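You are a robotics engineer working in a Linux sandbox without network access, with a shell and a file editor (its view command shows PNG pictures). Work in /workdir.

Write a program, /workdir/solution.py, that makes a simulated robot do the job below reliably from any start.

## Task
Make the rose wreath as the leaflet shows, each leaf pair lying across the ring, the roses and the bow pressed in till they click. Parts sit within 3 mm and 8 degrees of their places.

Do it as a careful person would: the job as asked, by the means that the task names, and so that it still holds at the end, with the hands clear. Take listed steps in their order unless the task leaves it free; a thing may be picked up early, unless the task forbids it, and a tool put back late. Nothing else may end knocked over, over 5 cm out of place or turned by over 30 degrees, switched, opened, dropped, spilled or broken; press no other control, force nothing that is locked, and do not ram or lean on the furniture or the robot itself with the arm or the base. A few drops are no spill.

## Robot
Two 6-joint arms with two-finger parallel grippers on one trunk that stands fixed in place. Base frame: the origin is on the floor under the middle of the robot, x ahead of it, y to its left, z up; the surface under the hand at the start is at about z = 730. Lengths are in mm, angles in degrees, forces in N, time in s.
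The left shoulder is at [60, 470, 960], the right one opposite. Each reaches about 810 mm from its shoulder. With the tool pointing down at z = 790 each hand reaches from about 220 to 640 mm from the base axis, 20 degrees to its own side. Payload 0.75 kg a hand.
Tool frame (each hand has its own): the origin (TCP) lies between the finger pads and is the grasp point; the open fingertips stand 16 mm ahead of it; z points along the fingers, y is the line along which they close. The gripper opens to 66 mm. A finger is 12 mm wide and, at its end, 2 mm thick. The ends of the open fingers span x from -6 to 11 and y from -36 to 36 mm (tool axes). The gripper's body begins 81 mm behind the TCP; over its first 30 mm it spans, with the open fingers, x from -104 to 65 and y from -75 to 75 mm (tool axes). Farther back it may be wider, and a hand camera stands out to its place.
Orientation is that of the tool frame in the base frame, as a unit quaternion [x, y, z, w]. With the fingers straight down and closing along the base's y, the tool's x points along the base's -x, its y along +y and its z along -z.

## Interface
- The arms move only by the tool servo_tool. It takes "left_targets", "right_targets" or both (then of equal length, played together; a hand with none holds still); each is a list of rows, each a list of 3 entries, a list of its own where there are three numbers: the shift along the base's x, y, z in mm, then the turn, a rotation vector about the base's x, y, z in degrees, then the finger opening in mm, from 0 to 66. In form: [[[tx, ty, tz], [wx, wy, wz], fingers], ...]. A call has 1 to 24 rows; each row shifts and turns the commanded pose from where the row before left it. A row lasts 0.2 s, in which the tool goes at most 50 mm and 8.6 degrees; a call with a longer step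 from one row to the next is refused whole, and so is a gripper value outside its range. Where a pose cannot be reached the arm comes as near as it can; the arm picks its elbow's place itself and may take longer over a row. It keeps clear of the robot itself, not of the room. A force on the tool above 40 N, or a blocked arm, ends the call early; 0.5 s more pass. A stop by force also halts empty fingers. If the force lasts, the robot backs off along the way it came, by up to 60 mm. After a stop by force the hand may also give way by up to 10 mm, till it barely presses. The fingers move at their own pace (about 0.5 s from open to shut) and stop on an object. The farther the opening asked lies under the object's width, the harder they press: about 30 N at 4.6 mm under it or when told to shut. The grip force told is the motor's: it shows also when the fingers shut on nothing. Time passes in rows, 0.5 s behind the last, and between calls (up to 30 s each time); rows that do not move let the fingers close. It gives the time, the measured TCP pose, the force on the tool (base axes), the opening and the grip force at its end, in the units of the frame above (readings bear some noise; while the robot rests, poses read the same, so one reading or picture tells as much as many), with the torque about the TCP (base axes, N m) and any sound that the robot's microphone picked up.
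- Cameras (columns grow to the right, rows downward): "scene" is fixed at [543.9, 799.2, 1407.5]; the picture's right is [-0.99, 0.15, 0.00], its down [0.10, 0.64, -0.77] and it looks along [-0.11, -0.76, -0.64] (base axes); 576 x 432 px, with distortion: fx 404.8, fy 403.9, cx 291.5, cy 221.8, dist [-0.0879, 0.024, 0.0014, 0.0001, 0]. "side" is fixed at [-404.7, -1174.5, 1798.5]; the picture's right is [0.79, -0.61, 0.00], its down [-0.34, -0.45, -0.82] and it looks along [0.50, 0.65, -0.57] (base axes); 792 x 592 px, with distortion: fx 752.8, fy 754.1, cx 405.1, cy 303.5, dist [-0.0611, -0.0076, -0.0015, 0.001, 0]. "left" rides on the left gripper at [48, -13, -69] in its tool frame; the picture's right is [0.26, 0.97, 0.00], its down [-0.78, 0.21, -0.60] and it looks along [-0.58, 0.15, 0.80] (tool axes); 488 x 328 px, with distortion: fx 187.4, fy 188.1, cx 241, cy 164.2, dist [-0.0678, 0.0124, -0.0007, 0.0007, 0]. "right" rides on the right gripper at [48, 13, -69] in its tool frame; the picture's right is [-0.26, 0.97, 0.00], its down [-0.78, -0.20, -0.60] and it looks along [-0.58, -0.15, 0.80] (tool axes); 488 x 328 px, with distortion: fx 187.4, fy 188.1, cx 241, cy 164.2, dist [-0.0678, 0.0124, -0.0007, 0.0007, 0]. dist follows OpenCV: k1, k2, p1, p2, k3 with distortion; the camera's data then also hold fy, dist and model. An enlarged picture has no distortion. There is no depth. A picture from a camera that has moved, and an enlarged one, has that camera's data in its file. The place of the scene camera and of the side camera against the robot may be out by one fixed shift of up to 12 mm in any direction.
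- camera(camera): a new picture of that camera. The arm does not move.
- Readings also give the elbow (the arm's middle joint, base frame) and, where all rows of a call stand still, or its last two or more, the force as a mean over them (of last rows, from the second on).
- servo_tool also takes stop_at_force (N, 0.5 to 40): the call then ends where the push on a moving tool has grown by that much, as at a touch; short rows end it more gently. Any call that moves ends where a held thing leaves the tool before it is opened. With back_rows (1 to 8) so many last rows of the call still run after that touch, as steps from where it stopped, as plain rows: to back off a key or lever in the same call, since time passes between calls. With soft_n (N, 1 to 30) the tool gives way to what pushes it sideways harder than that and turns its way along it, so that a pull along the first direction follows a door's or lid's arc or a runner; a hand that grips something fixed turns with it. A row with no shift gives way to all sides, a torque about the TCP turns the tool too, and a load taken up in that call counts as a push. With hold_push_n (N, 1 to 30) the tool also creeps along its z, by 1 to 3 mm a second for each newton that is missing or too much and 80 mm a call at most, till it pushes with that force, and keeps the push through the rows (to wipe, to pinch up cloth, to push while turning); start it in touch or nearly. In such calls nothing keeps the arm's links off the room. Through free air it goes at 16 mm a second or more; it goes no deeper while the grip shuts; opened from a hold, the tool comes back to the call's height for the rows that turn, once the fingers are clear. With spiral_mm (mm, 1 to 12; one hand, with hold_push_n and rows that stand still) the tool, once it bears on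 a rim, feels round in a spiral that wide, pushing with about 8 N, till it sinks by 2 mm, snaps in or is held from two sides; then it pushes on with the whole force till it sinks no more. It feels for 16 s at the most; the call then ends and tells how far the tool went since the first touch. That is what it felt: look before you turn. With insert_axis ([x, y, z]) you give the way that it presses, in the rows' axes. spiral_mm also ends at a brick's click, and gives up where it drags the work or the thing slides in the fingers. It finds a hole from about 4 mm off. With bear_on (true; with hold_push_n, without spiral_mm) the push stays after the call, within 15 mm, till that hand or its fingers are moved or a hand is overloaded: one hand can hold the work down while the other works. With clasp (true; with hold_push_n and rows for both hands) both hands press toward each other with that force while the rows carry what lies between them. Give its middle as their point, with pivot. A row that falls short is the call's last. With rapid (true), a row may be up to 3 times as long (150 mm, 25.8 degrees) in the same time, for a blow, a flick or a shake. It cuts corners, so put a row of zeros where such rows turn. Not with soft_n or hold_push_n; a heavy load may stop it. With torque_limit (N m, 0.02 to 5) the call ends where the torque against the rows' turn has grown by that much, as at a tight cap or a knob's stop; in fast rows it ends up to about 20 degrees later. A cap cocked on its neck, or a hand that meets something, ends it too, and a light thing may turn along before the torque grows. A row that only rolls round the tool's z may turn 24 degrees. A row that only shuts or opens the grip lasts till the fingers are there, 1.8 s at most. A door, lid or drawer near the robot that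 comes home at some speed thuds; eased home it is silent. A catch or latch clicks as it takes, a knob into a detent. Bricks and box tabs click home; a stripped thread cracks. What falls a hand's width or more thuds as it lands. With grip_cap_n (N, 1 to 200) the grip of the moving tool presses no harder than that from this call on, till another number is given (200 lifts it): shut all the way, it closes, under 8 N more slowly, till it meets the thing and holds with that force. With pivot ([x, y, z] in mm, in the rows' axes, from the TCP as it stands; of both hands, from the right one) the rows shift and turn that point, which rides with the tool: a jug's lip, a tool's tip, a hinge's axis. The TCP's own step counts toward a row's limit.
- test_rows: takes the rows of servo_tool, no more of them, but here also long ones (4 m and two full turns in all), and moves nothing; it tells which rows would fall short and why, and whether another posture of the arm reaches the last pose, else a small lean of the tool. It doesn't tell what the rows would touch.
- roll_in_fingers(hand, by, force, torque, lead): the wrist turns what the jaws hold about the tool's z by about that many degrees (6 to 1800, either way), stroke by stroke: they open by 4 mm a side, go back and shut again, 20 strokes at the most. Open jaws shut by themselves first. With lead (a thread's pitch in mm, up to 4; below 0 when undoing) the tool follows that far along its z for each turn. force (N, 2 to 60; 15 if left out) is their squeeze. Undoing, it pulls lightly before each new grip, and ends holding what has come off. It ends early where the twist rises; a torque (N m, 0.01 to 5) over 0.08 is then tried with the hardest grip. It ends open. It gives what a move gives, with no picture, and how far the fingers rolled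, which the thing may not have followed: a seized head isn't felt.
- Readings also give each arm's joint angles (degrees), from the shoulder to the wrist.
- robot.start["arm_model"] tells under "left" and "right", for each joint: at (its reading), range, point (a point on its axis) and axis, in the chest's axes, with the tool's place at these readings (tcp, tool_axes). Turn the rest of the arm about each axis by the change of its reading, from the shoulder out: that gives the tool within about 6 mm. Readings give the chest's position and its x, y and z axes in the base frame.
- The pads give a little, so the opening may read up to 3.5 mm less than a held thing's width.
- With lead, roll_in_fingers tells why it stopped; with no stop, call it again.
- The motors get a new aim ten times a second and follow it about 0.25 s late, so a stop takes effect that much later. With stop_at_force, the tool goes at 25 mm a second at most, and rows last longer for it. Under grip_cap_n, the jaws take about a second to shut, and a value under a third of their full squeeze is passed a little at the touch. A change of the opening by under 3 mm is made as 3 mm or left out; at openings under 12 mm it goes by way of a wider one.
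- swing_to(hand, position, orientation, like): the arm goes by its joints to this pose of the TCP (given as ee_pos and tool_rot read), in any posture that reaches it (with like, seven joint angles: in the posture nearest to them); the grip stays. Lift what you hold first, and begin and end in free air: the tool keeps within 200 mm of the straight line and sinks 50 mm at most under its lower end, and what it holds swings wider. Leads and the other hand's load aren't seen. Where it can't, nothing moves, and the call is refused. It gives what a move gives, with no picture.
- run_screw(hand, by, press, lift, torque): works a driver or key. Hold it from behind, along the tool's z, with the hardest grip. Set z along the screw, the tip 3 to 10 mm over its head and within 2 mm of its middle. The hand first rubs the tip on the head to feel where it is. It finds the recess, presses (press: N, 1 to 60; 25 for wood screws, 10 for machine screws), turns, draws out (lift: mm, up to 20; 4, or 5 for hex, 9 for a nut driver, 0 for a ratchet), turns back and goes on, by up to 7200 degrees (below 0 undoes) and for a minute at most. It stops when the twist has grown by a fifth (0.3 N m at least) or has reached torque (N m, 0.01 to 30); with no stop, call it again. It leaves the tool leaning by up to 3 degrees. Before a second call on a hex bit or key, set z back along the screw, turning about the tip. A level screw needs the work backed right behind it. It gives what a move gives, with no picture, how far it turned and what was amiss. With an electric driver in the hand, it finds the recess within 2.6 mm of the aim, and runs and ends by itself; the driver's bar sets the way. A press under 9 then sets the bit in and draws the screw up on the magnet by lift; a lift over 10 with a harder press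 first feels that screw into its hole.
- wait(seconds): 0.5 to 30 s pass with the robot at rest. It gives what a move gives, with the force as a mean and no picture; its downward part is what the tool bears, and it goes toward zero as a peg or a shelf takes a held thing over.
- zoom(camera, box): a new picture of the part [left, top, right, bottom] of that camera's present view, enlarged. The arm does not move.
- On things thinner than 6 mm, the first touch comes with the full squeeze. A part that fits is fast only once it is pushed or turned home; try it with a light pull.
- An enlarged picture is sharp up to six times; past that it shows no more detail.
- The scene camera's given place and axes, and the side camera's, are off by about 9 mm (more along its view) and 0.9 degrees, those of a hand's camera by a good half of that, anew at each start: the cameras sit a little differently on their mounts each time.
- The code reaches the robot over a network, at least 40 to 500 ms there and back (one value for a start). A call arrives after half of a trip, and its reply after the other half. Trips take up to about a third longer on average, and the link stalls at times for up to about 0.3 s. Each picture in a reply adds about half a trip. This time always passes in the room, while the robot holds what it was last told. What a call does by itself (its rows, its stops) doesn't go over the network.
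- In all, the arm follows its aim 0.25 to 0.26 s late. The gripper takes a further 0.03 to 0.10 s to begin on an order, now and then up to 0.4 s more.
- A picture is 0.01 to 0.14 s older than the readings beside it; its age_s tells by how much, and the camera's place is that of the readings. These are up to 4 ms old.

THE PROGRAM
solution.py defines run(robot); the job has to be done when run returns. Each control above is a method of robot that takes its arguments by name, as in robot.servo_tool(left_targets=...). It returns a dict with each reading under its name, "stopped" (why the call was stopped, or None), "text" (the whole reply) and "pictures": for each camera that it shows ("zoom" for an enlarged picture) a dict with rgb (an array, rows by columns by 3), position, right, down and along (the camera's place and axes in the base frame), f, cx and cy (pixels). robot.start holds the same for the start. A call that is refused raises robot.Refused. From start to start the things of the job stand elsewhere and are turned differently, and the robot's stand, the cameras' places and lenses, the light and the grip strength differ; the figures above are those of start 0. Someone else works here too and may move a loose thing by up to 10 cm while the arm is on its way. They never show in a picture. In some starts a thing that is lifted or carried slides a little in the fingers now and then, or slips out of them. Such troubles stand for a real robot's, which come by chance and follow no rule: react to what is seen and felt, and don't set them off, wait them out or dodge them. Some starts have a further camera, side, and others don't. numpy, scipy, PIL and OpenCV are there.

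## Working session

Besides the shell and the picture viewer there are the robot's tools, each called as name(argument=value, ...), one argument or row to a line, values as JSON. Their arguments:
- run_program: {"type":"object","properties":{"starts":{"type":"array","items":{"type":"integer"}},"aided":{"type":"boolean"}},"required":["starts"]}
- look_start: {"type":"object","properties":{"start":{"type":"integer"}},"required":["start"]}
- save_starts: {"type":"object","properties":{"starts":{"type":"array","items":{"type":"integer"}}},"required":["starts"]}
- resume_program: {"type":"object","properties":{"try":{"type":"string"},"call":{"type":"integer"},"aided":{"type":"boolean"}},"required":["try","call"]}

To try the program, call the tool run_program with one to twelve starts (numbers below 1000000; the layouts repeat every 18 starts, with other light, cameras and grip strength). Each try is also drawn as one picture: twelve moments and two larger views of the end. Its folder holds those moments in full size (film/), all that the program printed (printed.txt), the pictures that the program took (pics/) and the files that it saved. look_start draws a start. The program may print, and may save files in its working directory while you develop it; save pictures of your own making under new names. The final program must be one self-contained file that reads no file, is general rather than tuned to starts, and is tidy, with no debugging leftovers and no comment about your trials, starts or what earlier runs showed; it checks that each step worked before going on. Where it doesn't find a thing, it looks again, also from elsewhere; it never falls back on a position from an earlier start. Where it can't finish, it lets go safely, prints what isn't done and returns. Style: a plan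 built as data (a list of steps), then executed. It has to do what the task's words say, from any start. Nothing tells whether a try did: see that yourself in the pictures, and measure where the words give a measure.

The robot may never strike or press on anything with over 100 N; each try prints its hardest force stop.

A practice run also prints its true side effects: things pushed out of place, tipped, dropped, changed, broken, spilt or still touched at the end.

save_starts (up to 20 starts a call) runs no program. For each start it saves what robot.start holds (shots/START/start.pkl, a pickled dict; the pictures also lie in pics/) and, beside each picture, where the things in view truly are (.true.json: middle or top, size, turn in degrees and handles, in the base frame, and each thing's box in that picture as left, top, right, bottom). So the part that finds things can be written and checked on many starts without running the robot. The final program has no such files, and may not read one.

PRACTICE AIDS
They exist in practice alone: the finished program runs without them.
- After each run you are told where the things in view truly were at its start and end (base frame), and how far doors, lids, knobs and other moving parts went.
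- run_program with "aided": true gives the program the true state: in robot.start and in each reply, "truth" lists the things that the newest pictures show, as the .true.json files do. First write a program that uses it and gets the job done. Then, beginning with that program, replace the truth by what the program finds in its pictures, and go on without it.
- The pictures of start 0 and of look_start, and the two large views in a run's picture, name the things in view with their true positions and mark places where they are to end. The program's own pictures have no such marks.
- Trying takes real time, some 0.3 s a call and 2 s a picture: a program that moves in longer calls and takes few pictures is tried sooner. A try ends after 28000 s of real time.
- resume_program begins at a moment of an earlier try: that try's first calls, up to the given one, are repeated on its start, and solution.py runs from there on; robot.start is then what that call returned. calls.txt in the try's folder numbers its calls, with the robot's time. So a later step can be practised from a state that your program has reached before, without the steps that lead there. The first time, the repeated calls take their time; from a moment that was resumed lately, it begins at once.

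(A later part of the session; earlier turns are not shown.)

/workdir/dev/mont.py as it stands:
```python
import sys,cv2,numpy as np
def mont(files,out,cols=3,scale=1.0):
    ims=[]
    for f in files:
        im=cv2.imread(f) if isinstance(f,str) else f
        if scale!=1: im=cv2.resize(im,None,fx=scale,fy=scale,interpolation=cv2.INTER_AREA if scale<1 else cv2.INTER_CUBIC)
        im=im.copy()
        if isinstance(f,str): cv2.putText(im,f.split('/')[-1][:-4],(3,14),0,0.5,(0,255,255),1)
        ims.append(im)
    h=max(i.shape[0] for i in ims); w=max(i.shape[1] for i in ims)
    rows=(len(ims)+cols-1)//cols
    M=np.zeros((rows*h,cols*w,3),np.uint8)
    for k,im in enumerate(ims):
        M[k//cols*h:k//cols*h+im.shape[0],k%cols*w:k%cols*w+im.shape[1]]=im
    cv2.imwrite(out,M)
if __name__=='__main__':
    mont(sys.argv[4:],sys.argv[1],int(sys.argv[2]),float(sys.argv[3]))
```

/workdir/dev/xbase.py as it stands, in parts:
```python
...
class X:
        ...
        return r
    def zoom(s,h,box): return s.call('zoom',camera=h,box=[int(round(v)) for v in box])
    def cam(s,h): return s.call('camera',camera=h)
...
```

View /workdir/pics/m.png

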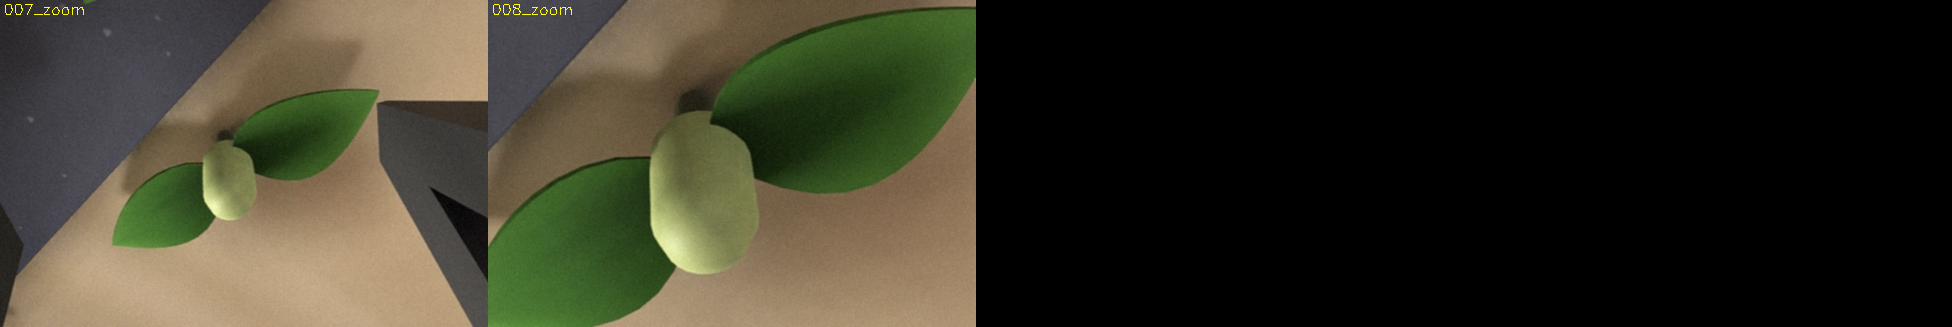

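```bash
cd /workdir; sed -i "s/box=\[int(round(v)) for v in box\]/box=[int(np.clip(round(v),0,m)) for v,m in zip(box,(488,328,488,328) if h in ('left','right') else (576,432,576,432) if h=='scene' else (792,592,792,592))]/" dev/xbase.py solution.py
```

```text
(no output)
```

run_program(
  starts=[0],
  aided=true,
)

```text
start 0: the program ran to its end; ended at 213 s after 258 calls; force stops 0; side effects: none; picture: runs/006_start0/film.png
truly, at the start (base frame, mm): leaf pair middle [381.0, -189.0, 745.0], turned 33.0 degrees; leaf pair middle [593.0, -223.0, 752.0], turned 122.0 degrees; leaf pair middle [473.0, -225.0, 755.0], turned -90.0 degrees; leaf pair middle [535.0, -225.0, 755.0], turned -90.0 degrees; leaf pair middle [378.0, -376.0, 752.0], turned 96.0 degrees; leaf pair middle [496.0, -418.0, 746.0], turned -13.0 degrees; leaf pair middle [548.0, -360.0, 752.0], turned 12.0 degrees; ribbon bow middle [541.0, 198.0, 747.0], turned 152.0 degrees; pink rose middle [364.0, 355.0, 759.0], turned -90.0 degrees; red rose middle [578.0, 372.0, 756.0], turned -16.0 degrees; pink rose middle [499.0, 444.0, 750.0], turned -116.0 degrees; pink rose middle [364.0, 275.0, 759.0], turned -90.0 degrees; red rose middle [401.0, 448.0, 750.0], turned 36.0 degrees; pink rose middle [578.0, 276.0, 756.0], turned 130.0 degrees; wreath ring middle [483.0, 0.0, 744.0], turned -90.0 degrees; wreath project board middle [464.0, 0.0, 741.0], turned -90.0 degrees
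truly, at the end (base frame, mm): leaf pair middle [381.0, -189.0, 745.0], turned 33.0 degrees; leaf pair middle [593.0, -223.0, 752.0], turned 122.0 degrees; leaf pair middle [473.0, -225.0, 755.0], turned -90.0 degrees; leaf pair middle [535.0, -225.0, 755.0], turned -90.0 degrees; leaf pair middle [378.0, -376.0, 752.0], turned 96.0 degrees; leaf pair middle [496.0, -418.0, 746.0], turned -13.0 degrees; leaf pair middle [548.0, -360.0, 752.0], turned 12.0 degrees; ribbon bow middle [541.0, 198.0, 747.0], turned 152.0 degrees; pink rose middle [364.0, 355.0, 759.0], turned -90.0 degrees; red rose middle [578.0, 372.0, 756.0], turned -16.0 degrees; pink rose middle [499.0, 444.0, 750.0], turned -116.0 degrees; pink rose middle [364.0, 275.0, 759.0], turned -90.0 degrees; red rose middle [320.0, 487.0, 748.0], turned 97.0 degrees; pink rose middle [578.0, 276.0, 756.0], turned 130.0 degrees; wreath ring middle [483.0, 0.0, 744.0], turned -90.0 degrees; wreath project board middle [464.0, 0.0, 741.0], turned -90.0 degrees
66.0
left t 183.9 cmd [541. 243. 855.] err [ -6.3   0.4 -15.1] [-0.2  3.3 -1.2] dq [ 0.2  2.5 -1.2  0.2  2.5 -0.3] g 66.0
left t 185.7 cmd [523.9 227.6 855. ] err [-1.7  2.7 -9.2] [-0.8  2.5 -0.3] dq [ 0.9  1.5 -0.8 -2.2  1.8  2. ] g 66.0
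left t 186.6 cmd [523.9 227.6 795. ] err [-1.6  2.8  3.4] [-1.   1.2 -0.4] dq [ 0.8 -0.3 -0.1 -1.9  1.8  2. ] g 66.0
skip -30 42
skip 0 -25
left t 187.8 cmd [523.9 227.6 855. ] err [ -5.9   4.9 -16.6] [-0.3  3.  -0.2] dq [ 0.9  1.7  0.3 -2.   1.1  1.9] g 66.0
left t 190.2 cmd [521. 198. 855.] err [-3.   4.8 -1.8] [-0.6  0.3 -0.3] dq [ 0.5 -1.   2.2 -0.7 -1.2  1.1] g 66.0
left t 191.2 cmd [521. 198. 795.] err [-0.1  3.   5.3] [-0.9 -0.2 -0.2] dq [ 0.5 -1.3  1.4 -0.8 -0.8  1.1] g 66.0
left t 192.4 cmd [521. 198. 855.] err [ -5.7   6.4 -16. ] [ 0.2  1.7 -0.3] dq [ 0.5  0.6  2.1 -0.7 -1.1  1.1] g 66.0
left t 194.9 cmd [495. 198. 855.] err [ 0.3  5.3 -6.3] [ 0.4  0.6 -0.2] dq [ 0.7  0.4  0.6  0.6 -0.7 -0. ] g 66.0
left t 196.0 cmd [495. 198. 795.] err [0.5 2.8 5.8] [-0.4 -0.4 -0.6] dq [ 0.5 -1.2  1.   1.6 -0.7 -0.8] g 66.0
left t 197.2 cmd [495. 198. 855.] err [-2.8  6.9 -9.9] [ 0.7  1.  -0.5] dq [ 0.6  0.4  1.3  1.1 -1.  -0.5] g 66.0
left t 199.0 cmd [511.4 180.9 855. ] err [-5.1  2.8 -1.8] [ 0.4 -0.6 -0.7] dq [-0.4 -1.1  2.6  1.1 -1.6 -0.7] g 66.0
left t 200.0 cmd [511.4 180.9 795. ] err [-3.2 -0.9  5.2] [-0.3 -0.7 -0.7] dq [-0.4 -1.4  1.6  0.5 -1.  -0.3] g 66.0
left t 201.2 cmd [511.4 180.9 855. ] err [ -6.9   3.1 -14.4] [ 1.1  0.9 -0.6] dq [-0.3  0.5  2.   0.5 -1.1 -0.3] g 66.0
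left t 203.0 cmd [518.5 159.1 855. ] err [-2.5  4.9 -2.6] [ 1.   0.5 -0.9] dq [ 0.  -1.1  3.   0.5 -1.1  0.1] g 66.0
left t 203.9 cmd [518.5 159.1 795. ] err [-2.1  3.7  0.4] [ 1.1  0.3 -0.8] dq [-0.1 -0.9  2.1  0.7 -0.5  0.2] g 66.0
left t 205.2 cmd [518.5 159.1 855. ] err [ -3.2   6.2 -16.2] [ 2.   0.9 -0.4] dq [-0.   0.8  2.2  0.8 -0.8 -0.5] g 66.0
left t 207.8 cmd [541.  198.9 859.2] err [ -4.2   2.9 -12.8] [2.4 0.8 0.2] dq [-0.6  0.8  0.5  2.3 -0.4 -1.7] g 66.0
left t 208.8 cmd [541.  198.9 799.2] err [-3.5 -0.3  2.4] [ 1.3 -0.2  0. ] dq [-0.6 -0.8  0.7  1.7 -0.2 -1.6] g 66.0
left t 210.0 cmd [541.  198.9 859.2] err [ -9.7   2.7 -16.9] [1.9 1.6 0.1] dq [-0.5  0.6  1.9  1.3 -0.7 -0.9] g 66.0
left t 211.6 cmd [541.  170.5 855. ] err [-3.5  2.1 -3.6] [ 1.2  0.4 -0.5] dq [-0.3 -0.3  1.4  0.8 -0.2  0.2] g 66.0
left t 212.5 cmd [541.  170.5 795. ] err [-1.2  1.2  1.5] [ 1.  -0.3 -0.4] dq [-0.3 -0.3  0.5  1.   0.2 -0.1] g 66.0
skip 120 42
skip 150 25
```

```bash
cd /workdir; d=$(ls -d runs/* | tail -1); ls $d/pics/*zoom.png | wc -l; python3 dev/mont.py pics/m.png 4 1 $(ls $d/pics/*zoom.png | head -20)
```

```text
68
```

View /workdir/pics/m.png

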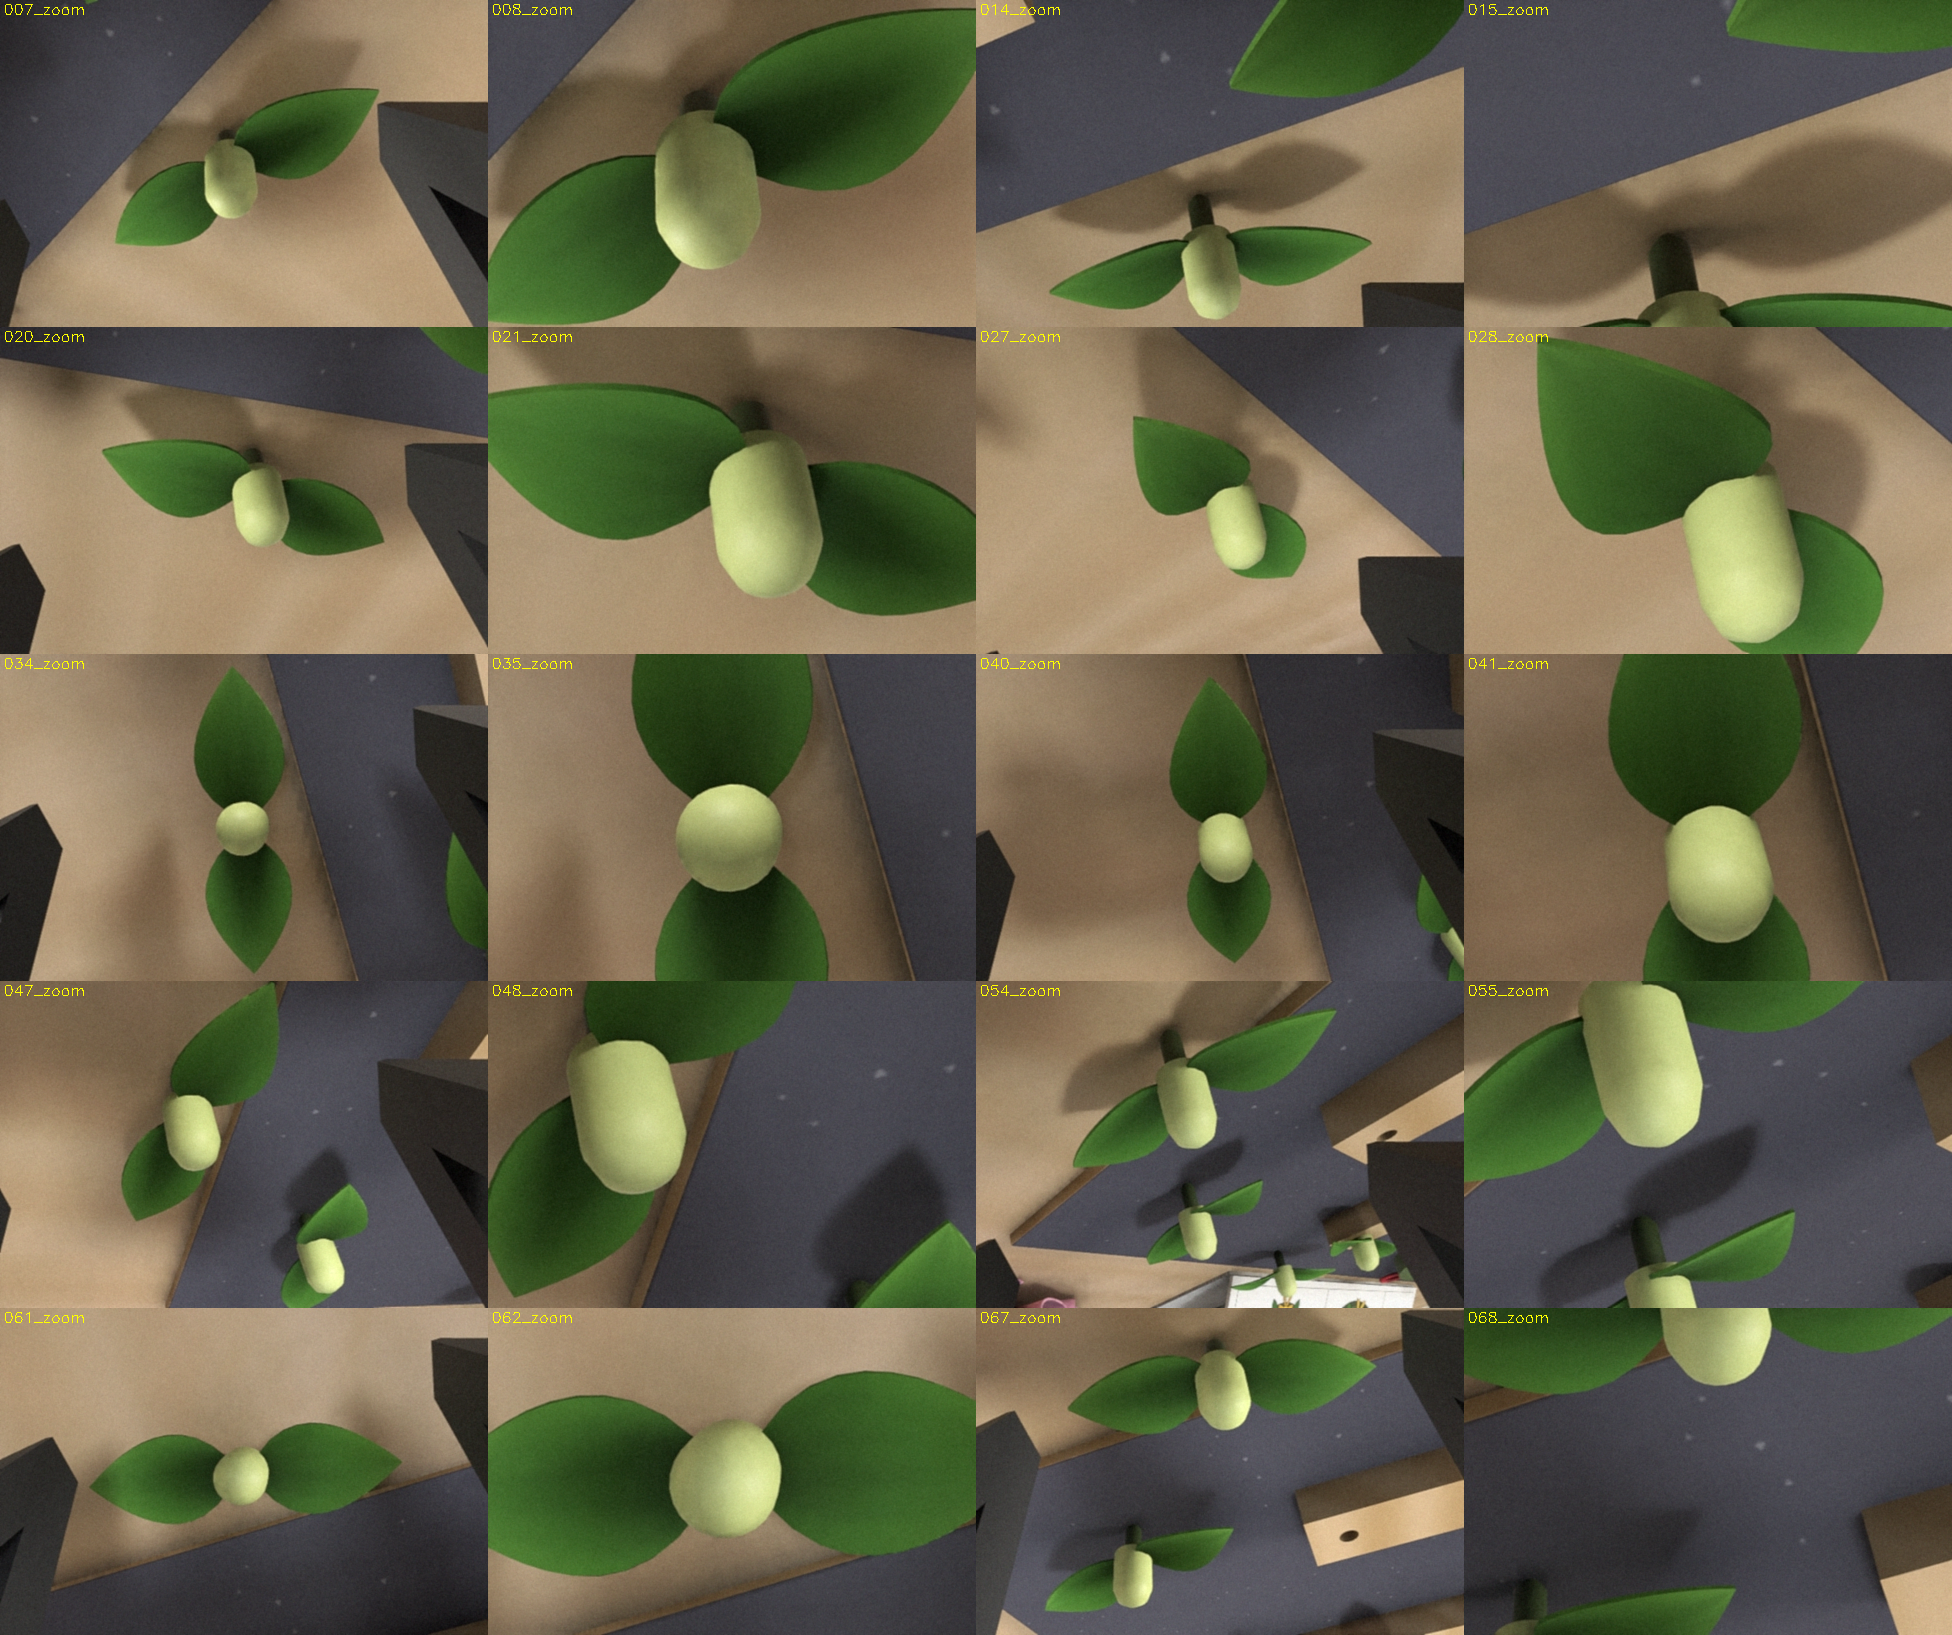

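```bash
cd /workdir; d=runs/006_start0; python3 dev/mont.py pics/m.png 4 1 $(ls $d/pics/*zoom.png | tail -n +23 | head -24);  python3 dev/mont.py pics/m2.png 4 1 $(ls $d/pics/*zoom.png | tail -n 22)
```

```text
(no output)
```

View /workdir/pics/m.png

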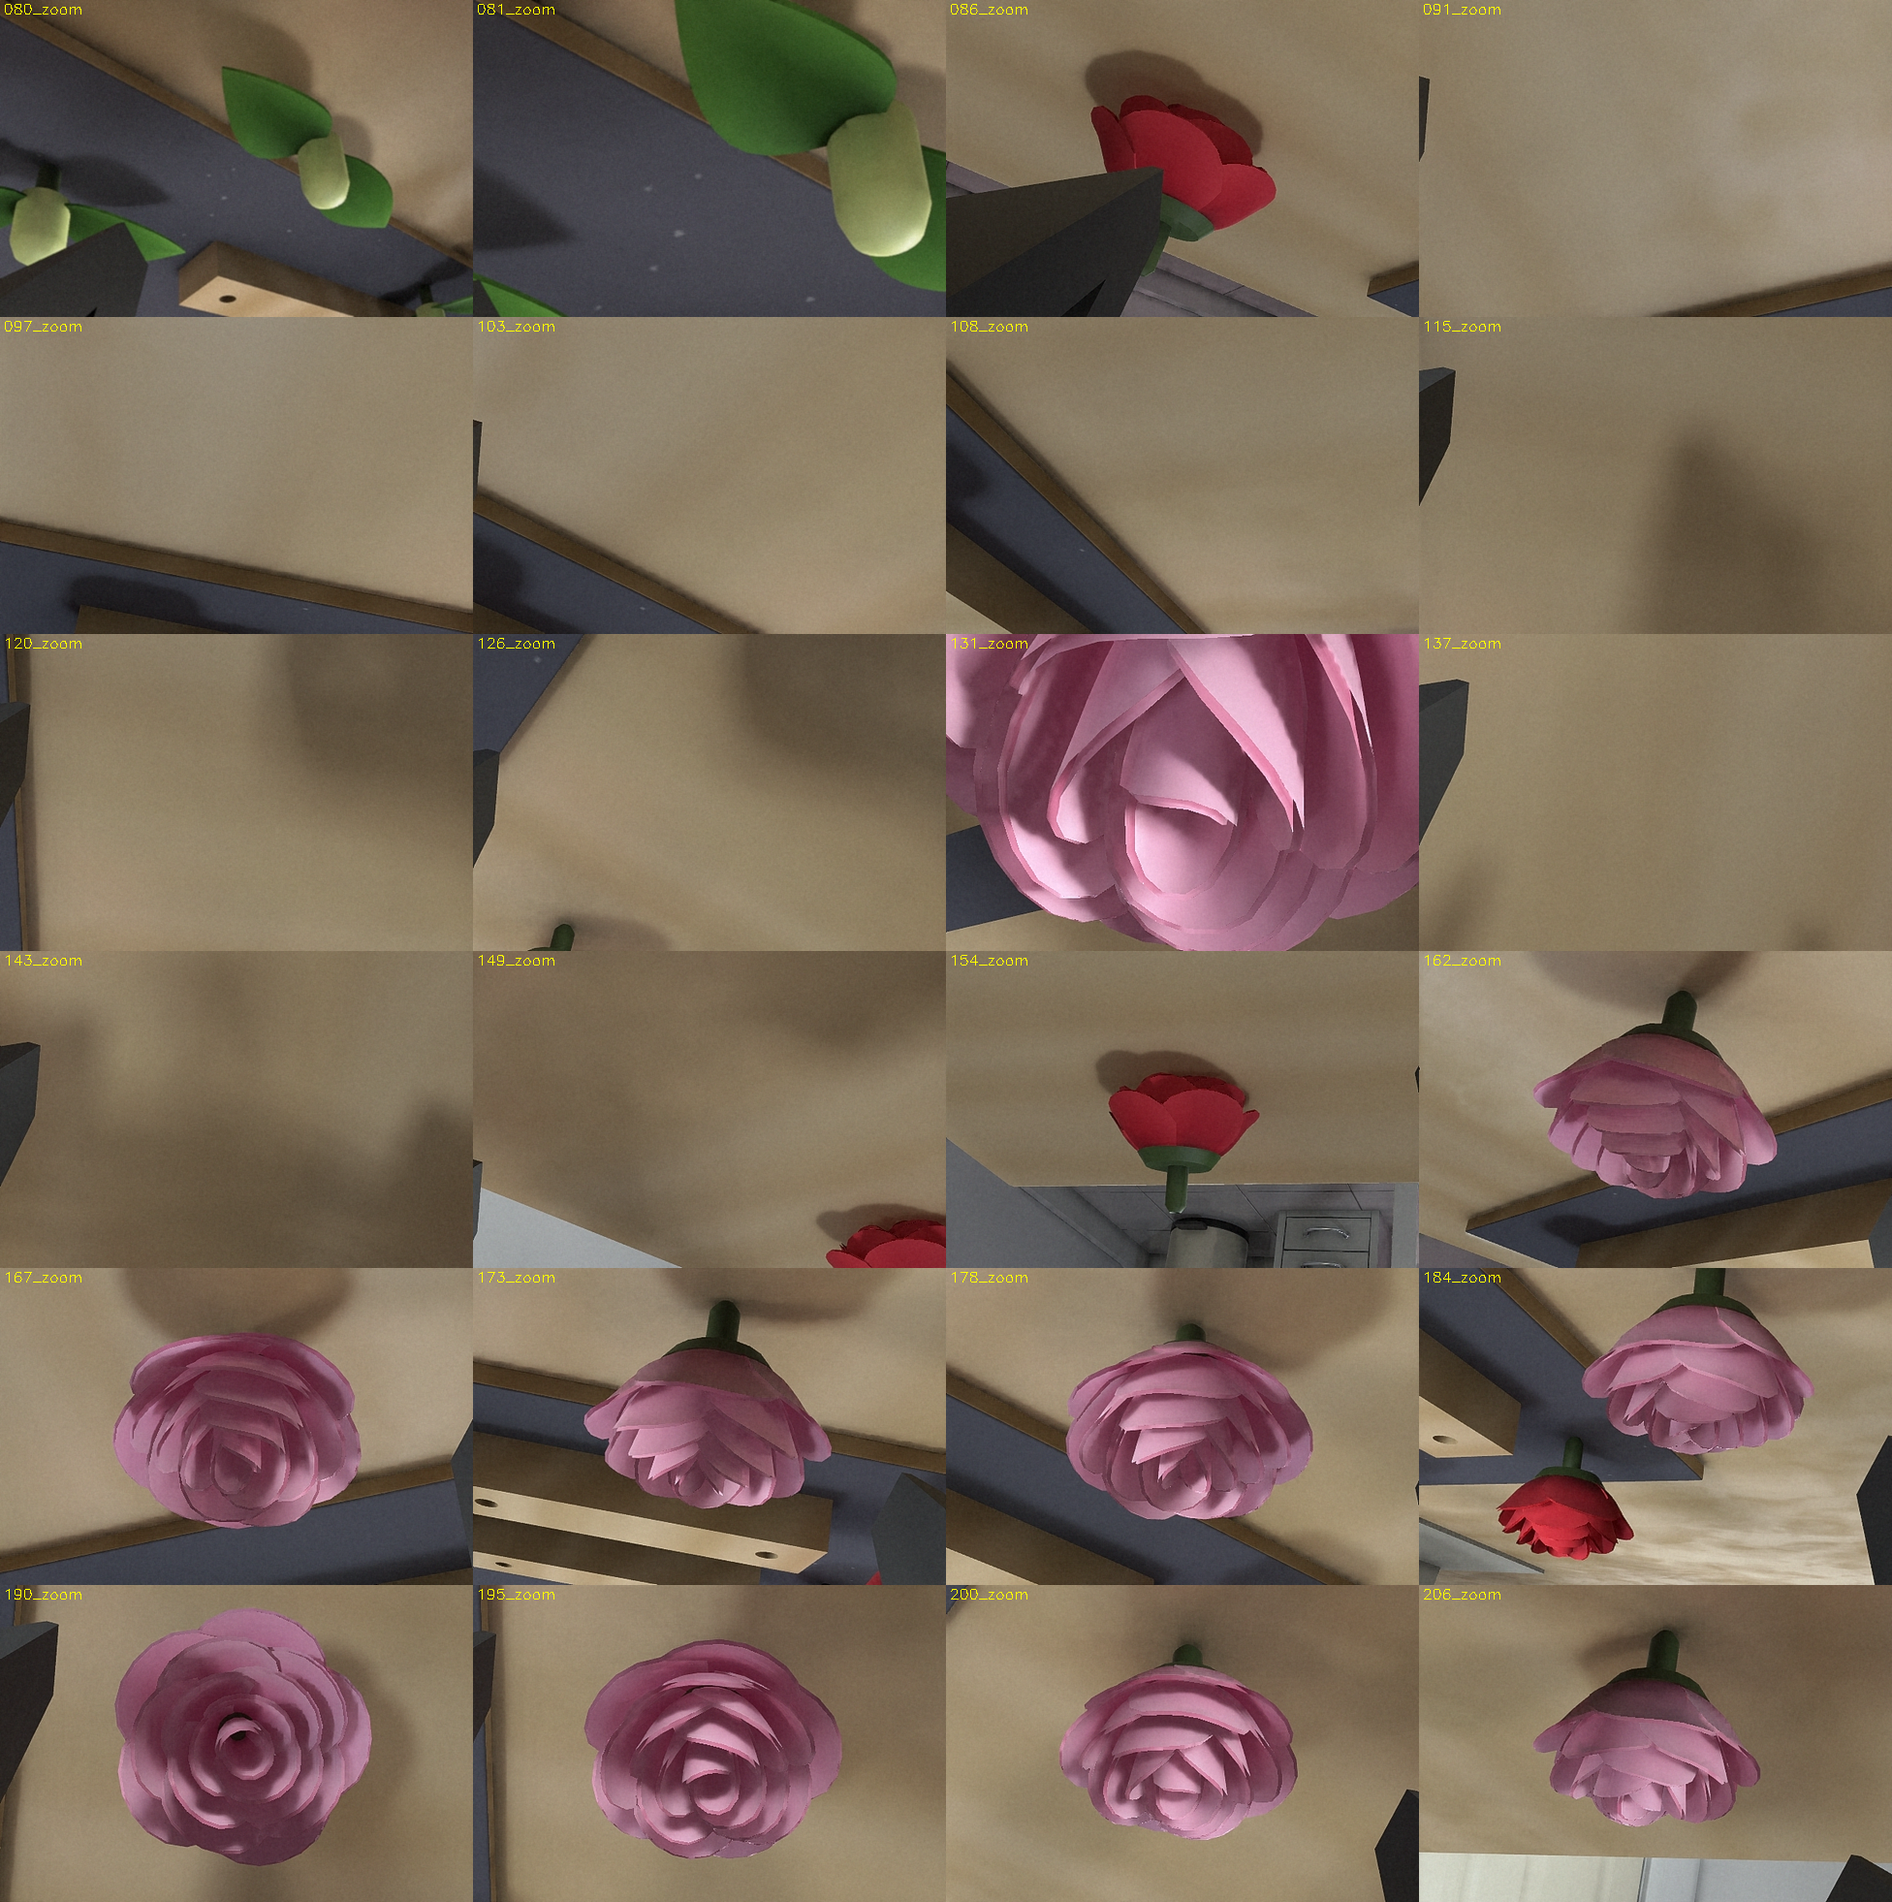

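View /workdir/pics/m2.png

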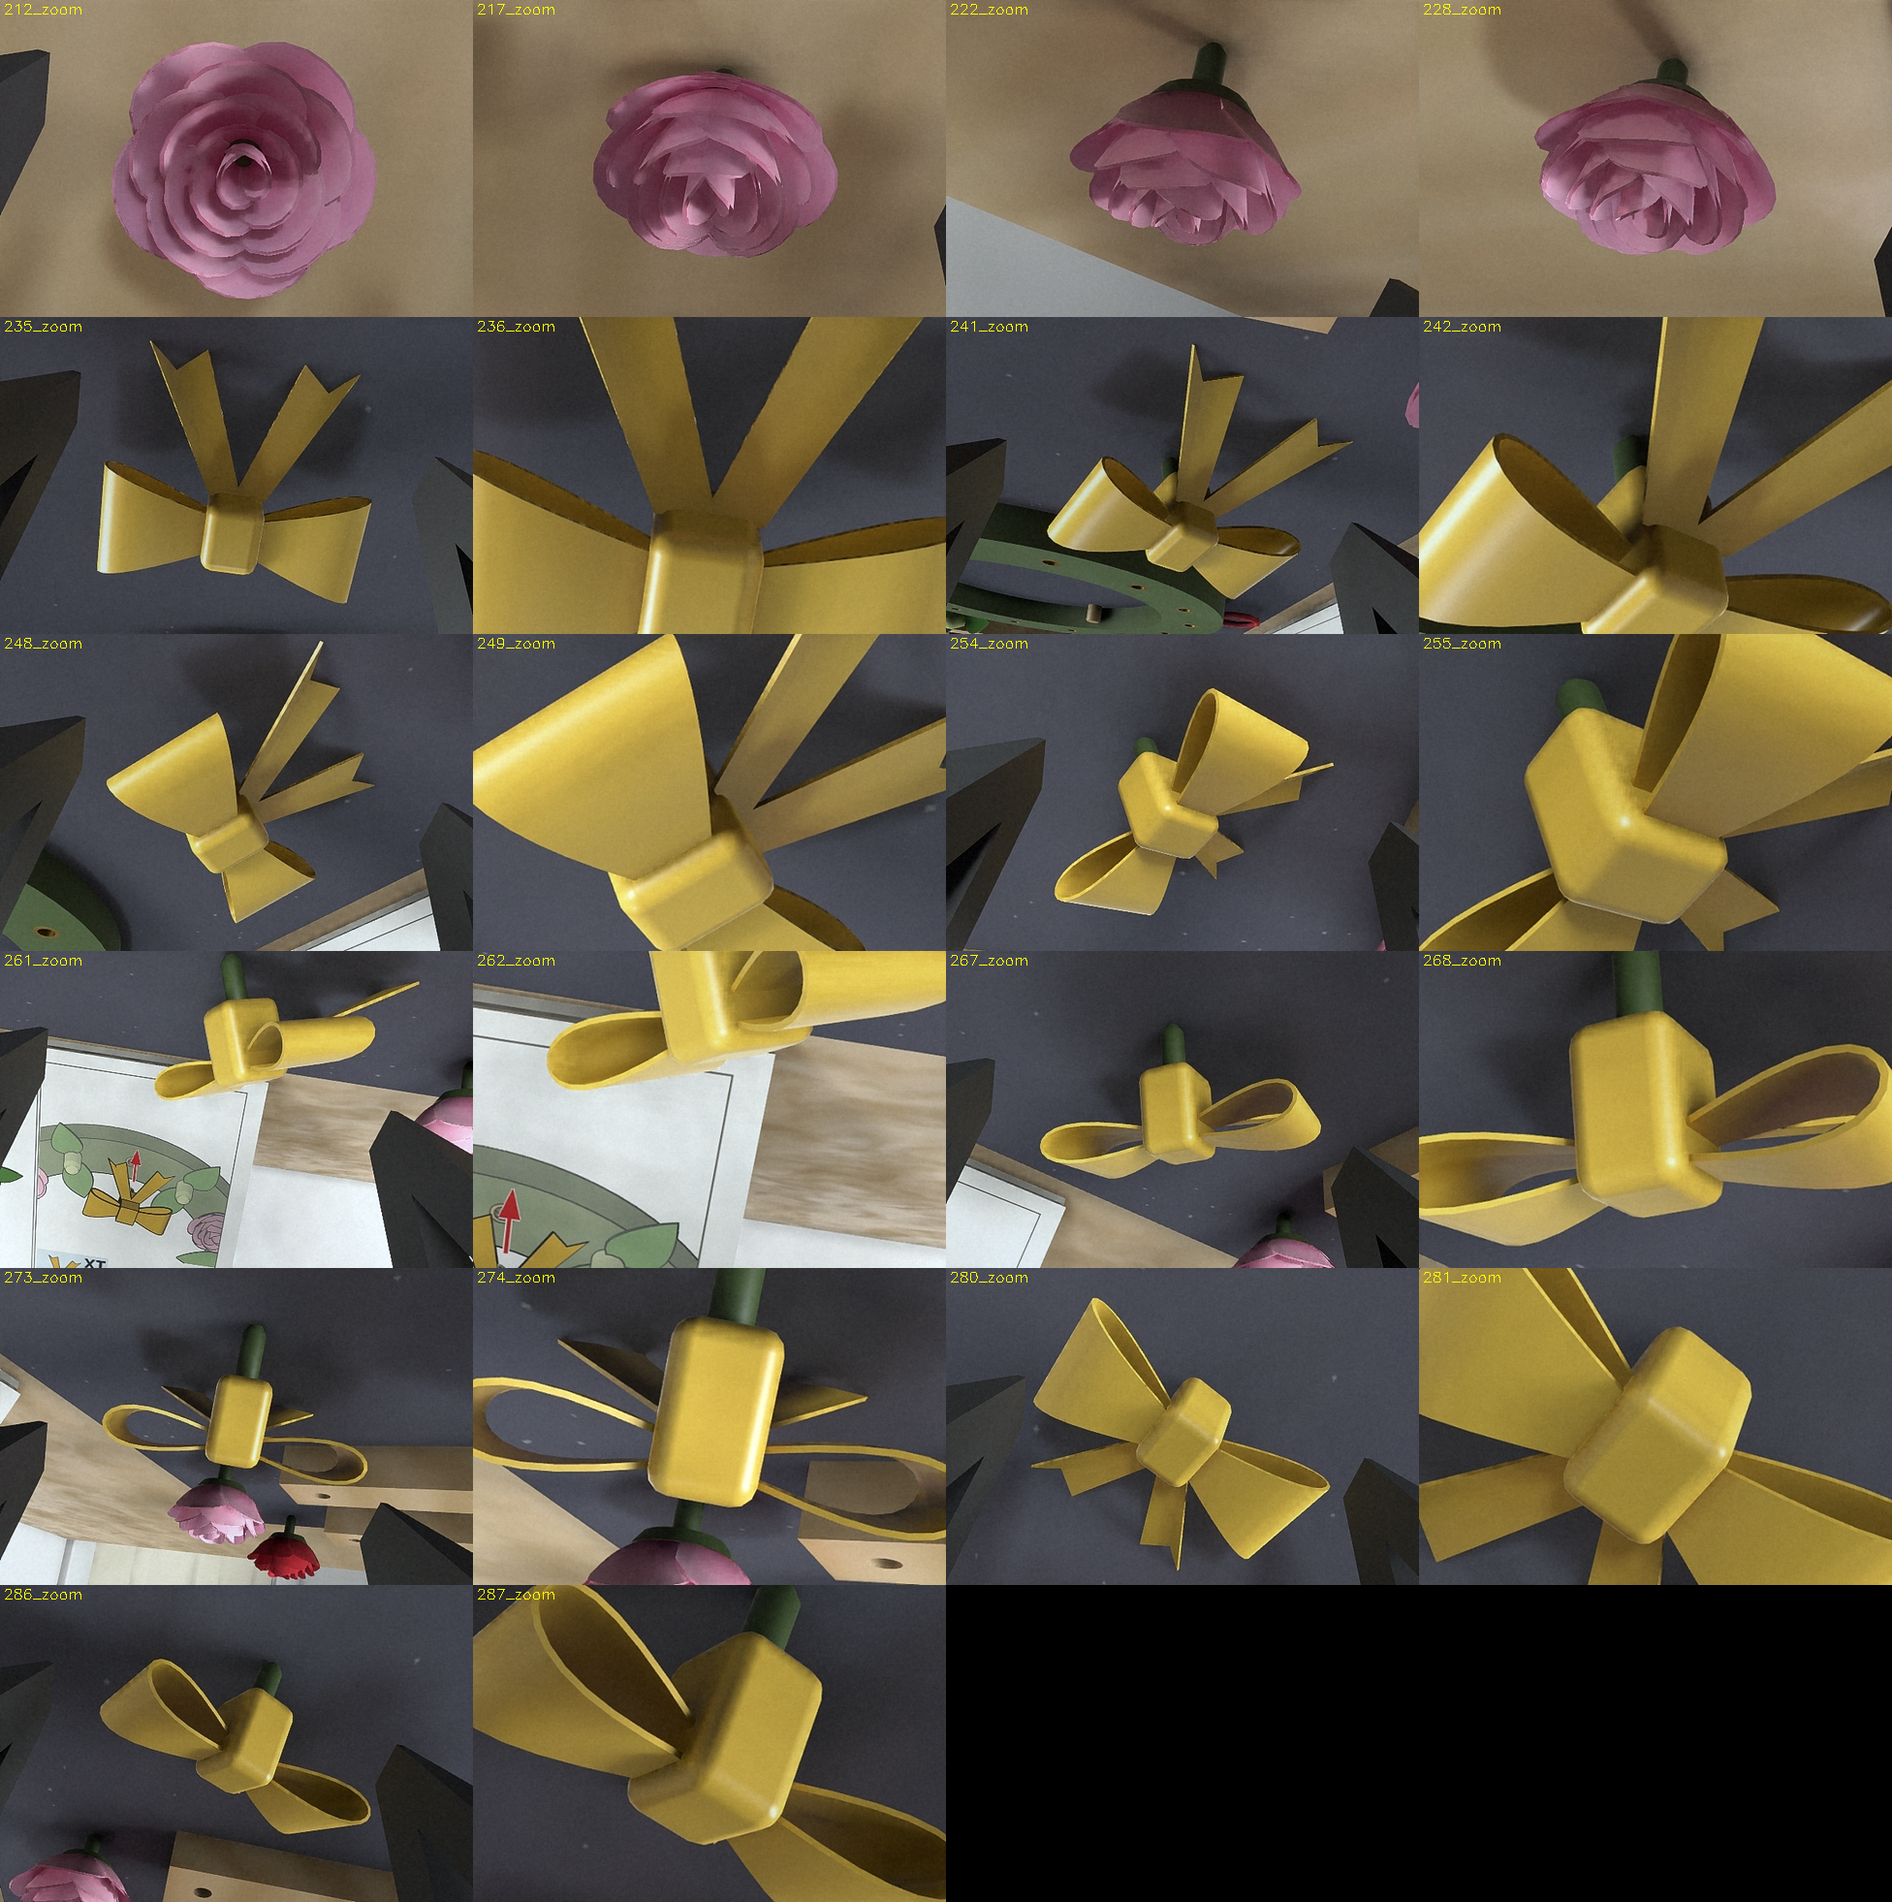

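```bash
cd /workdir; d=runs/006_start0; ls $d/film; sed -n 68,80p $d/calls.txt; grep '^left' $d/printed.txt | head -5; python3 - <<'E'
import pickle
st,log=pickle.load(open('/workdir/runs/006_start0/log.pkl','rb'))
prev=None
for i,(n,k,r,last,t) in enumerate(log):
    for th in r.get('truth',[]):
        if th['name']=='red rose' and th['centre'][1]>400 and th!=prev:
            print(i+1,n,last['time_s'],th); prev=th
    if n=='servo_tool' and 70<i<80: print(i+1,r['text'].replace('\n','; ')[:330], r.get('sound'), r.get('sounds'))
keys=set()
for l in log: keys|=set(l[2])
print(keys)
E
python3 dev/mont.py pics/m.png 3 1 $d/film/03* $d/film/04* $d/pics/085_left.png
```

```text
00_0s.png
01_19s.png
02_31s.png
03_49s.png
04_70s.png
05_88s.png
06_99s.png
07_119s.png
08_141s.png
09_166s.png
10_186s.png
11_213s.png
68 51.3 s servo_tool
69 52.9 s servo_tool
70 53.8 s servo_tool
71 53.9 s camera
72 54.0 s zoom
73 54.1 s zoom
74 58.9 s servo_tool
75 59.9 s servo_tool
76 59.9 s camera
77 60.0 s zoom
78 61.0 s servo_tool
79 62.8 s servo_tool
80 63.7 s servo_tool
left t 1.6 cmd [330 330 950] err [-0.2 -2.4  1.1] [-0.5  0.3  0. ] dq [-0.   0.1 -0.4 -0.6  0.3  0.2] g 66.0
left t 58.9 cmd [439.3 470.1 855. ] err [-5.3 -2.5  2.6] [ 0.8  2.3 -0.7] dq [-0.7  0.2 -0.2  0.8  1.9 -1.1] g 66.0
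left t 59.9 cmd [439.3 470.1 795. ] err [-1.7 -2.7  6.5] [ 0.6  1.7 -0.8] dq [-0.7 -0.  -0.9  0.6  2.3 -1. ] g 66.0
left t 61.0 cmd [439.3 470.1 855. ] err [-5.7 -2.3 -7.6] [ 0.2  3.5 -1.2] dq [-0.7  2.1 -0.9  0.8  2.1 -0.4] g 66.0
left t 62.8 cmd [414.8 471.8 855. ] err [-2.2  1.4 -0.4] [-0.7  2.9 -0.4] dq [ 0.4  1.4 -1.8 -0.   3.4  0.4] g 66.0
1 servo_tool 1.6 {'name': 'red rose', 'centre': [401.0, 448.0, 750.0], 'size': [44.0, 44.0, 39.0], 'yaw': 36.0, 'tilt': 0, 'foot_top_z': [730.0, 769.0]}
74 time_s: 58.9; left_ee_pos: [434.0, 467.6, 857.6]; left_tool_rot: [0.903, 0.242, -0.347, 0.075]; left_ft_force: [-5.8, -1.7, 1.1]; left_wrist_torque: [0.09, -0.03, 0.05]; left_grip_width: 66.0; left_gripper_force: 0.1; left_joint angles: [-6.8, 39.0, 0.0, 80.7, 13.6, 99.8, -159.3]; left_elbow: [292.8, 498.1, 1156.0]; right_ee_pos None None
75 servo_tool 59.9 {'name': 'red rose', 'centre': [337.0, 479.0, 749.0], 'size': [44.0, 44.0, 39.0], 'yaw': 97.0, 'tilt': 161, 'foot_top_z': [722.0, 776.0]}
75 time_s: 59.9; left_ee_pos: [437.6, 467.4, 801.5]; left_tool_rot: [0.905, 0.24, -0.343, 0.078]; left_ft_force: [1.5, -0.9, 1.4]; left_wrist_torque: [-0.02, 0.07, 0.05]; left_grip_width: 66.0; left_gripper_force: 0.0; left_joint angles: [-6.7, 45.4, 0.0, 80.7, 13.6, 93.1, -161.2]; left_elbow: [314.0, 500.0, 1127.9]; right_ee_pos:  None None
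76 camera 59.9 {'name': 'red rose', 'centre': [341.0, 478.0, 750.0], 'size': [44.0, 44.0, 39.0], 'yaw': 97.0, 'tilt': 176, 'foot_top_z': [728.0, 771.0]}
77 zoom 59.9 {'name': 'red rose', 'centre': [336.0, 481.0, 749.0], 'size': [44.0, 44.0, 39.0], 'yaw': 95.0, 'tilt': 168, 'foot_top_z': [724.0, 773.0]}
78 servo_tool 61.0 {'name': 'red rose', 'centre': [320.0, 487.0, 748.0], 'size': [44.0, 44.0, 39.0], 'yaw': 97.0, 'tilt': 166, 'foot_top_z': [723.0, 773.0]}
78 time_s: 61.0; left_ee_pos: [433.6, 467.8, 847.4]; left_tool_rot: [0.9, 0.237, -0.358, 0.076]; left_ft_force: [0.2, -0.4, -3.0]; left_wrist_torque: [-0.02, -0.11, -0.04]; left_grip_width: 66.0; left_gripper_force: 0.1; left_joint angles: [-6.8, 40.9, 0.0, 80.1, 13.6, 100.0, -160.0]; left_elbow: [300.1, 499.0, 1147.9]; right_ee_po None None
79 time_s: 62.8; left_ee_pos: [412.6, 473.2, 854.6]; left_tool_rot: [0.862, 0.496, -0.1, 0.036]; left_ft_force: [5.0, 0.7, -1.1]; left_wrist_torque: [-0.04, 0.0, -0.05]; left_grip_width: 66.0; left_gripper_force: 0.1; left_joint angles: [-5.3, 16.5, 0.0, 110.6, 9.7, 62.0, -130.8]; left_elbow: [202.0, 483.1, 1231.0]; right_ee_pos: [ None None
80 time_s: 63.7; left_ee_pos: [413.9, 473.3, 801.4]; left_tool_rot: [0.862, 0.497, -0.09, 0.038]; left_ft_force: [0.3, 0.3, 0.6]; left_wrist_torque: [0.06, 0.05, -0.01]; left_grip_width: 66.0; left_gripper_force: 0.0; left_joint angles: [-5.2, 22.7, 0.0, 113.4, 10.5, 51.9, -132.3]; left_elbow: [230.1, 484.9, 1214.0]; right_ee_pos:  None None
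{'3.11 times; it has an f, cx and cy of its own', '2.94 times; it has an f, cx and cy of its own', '4.35 times; it has an f, cx and cy of its own', '5.35 times; it has an f, cx and cy of its own', '4.19 times; it has an f, cx and cy of its own', 'left_ee_pos', '6.28 times; it has an f, cx and cy of its own', 'right_ee_pos', 'right_tool_rot', 'right_wrist_torque', '2.99 times; it has an f, cx and cy of its own', 'stopped', '2.74 times; it has an f, cx and cy of its own', '5.82 times; it has an f, cx and cy of its own', '2.97 times; it has an f, cx and cy of its own', '4.39 times; it has an f, cx and cy of its own', '2.65 times; it has an f, cx and cy of its own', "right joints allow a turn about the tool's z of", '3.07 times; it has an f, cx and cy of its own', '4.14 times; it has an f, cx and cy of its own', '2.73 times; it has an f, cx and cy of its own', '4.42 times; it has an f, cx and cy of its own', '2.62 times; it has an f, cx and cy of its own', '5.70 times; it has an f, cx and cy of its own', '2.64 times; it has an f, cx and cy of its own', 'left_tool_rot', 'right_grip_width', 'right_joint angles', '6.03 times; it has an f, cx and cy of its own', '4.47 times; it has an f, cx and cy of its own', '2.75 times; it has an f, cx and cy of its own', '5.20 times; it has an f, cx and cy of its own', '4.01 times; it has an f, cx and cy of its own', '4.36 times; it has an f, cx and cy of its own', '6.04 times; it has an f, cx and cy of its own', 'left_joint angles', '2.89 times; it has an f, cx and cy of its own', '5.45 times; it has an f, cx and cy of its own', '2.57 times; it has an f, cx and cy of its own', 'left_elbow', "left joints allow a turn about the tool's z of", '2.69 times; it has an f, cx and cy of its own', 'truth', '4.28 times; it has an f, cx and cy of its own',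 '4.34 times; it has an f, cx and cy of its own', '4.25 times; it has an f, cx and cy of its own', '4.41 times; it has an f, cx and cy of its own', '3.09 times; it has an f, cx and cy of its own', '6.07 times; it has an f, cx and cy of its own', '5.43 times; it has an f, cx and cy of its own', 'left_grip_width', '4.38 times; it has an f, cx and cy of its own', 'left_gripper_force', '5.31 times; it has an f, cx and cy of its own', '2.63 times; it has an f, cx and cy of its own', '4.93 times; it has an f, cx and cy of its own', '2.80 times; it has an f, cx and cy of its own', '4.40 times; it has an f, cx and cy of its own', '6.17 times; it has an f, cx and cy of its own', 'chest position', 'text', '5.89 times; it has an f, cx and cy of its own', 'left_ft_force', 'right_elbow', '5.14 times; it has an f, cx and cy of its own', '2.61 times; it has an f, cx and cy of its own', '4.29 times; it has an f, cx and cy of its own', 'time_s', 'pictures', '5.95 times; it has an f, cx and cy of its own', '5.48 times; it has an f, cx and cy of its own', '5.65 times; it has an f, cx and cy of its own', '4.16 times; it has an f, cx and cy of its own', '2.67 times; it has an f, cx and cy of its own', '4.22 times; it has an f, cx and cy of its own', '5.26 times; it has an f, cx and cy of its own', 'right_ft_force', 'right_gripper_force', 'chest axes', '5.34 times; it has an f, cx and cy of its own', 'left_wrist_torque', 'taken'}
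```

View /workdir/pics/m.png

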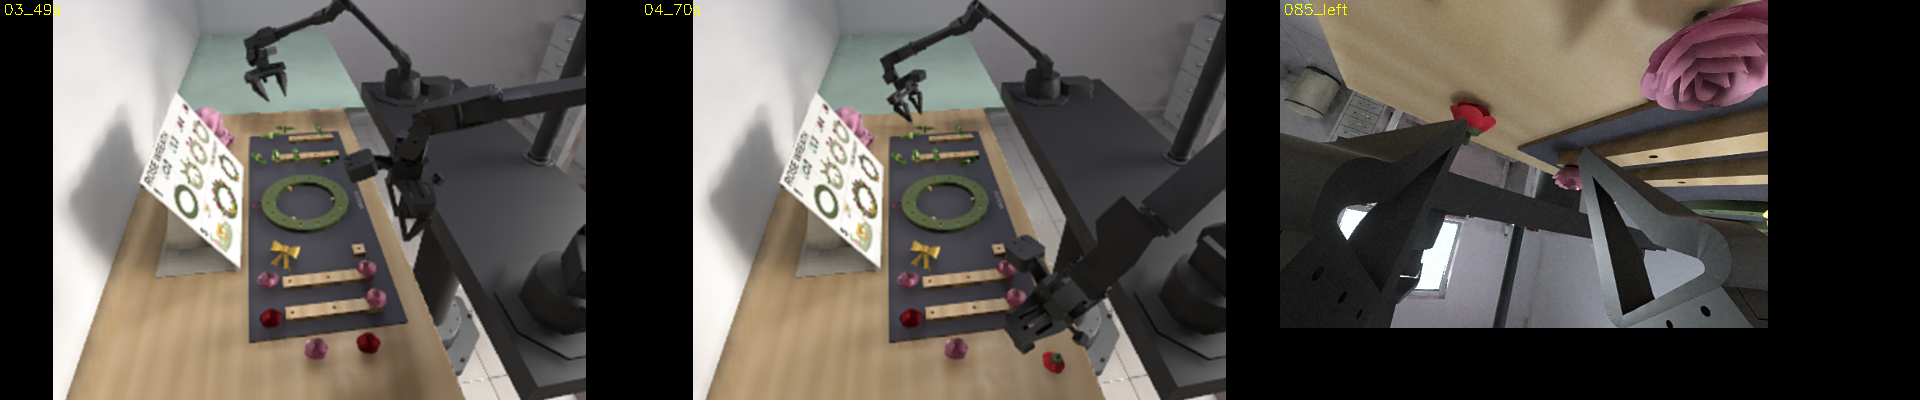

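```bash
cd /workdir; python3 dev/mont.py pics/m.png 4 1 $(for s in 1 2 4 5 6 7 9 10 13 16; do echo shots/$s/pics/000_left.png shots/$s/pics/000_right.png; done); cat shots/*/pics/000_left.json | grep -o '"f":.\{0,140\}' | cut -c1-110 | sort | uniq -c | head
```

```text
     18 "f": 187.4, "cx": 241.0, "cy": 164.2, "fy": 188.1, "dist": [-0.0678, 0.0124, -0.0007, 0.0007, 0], "model": "ra
```

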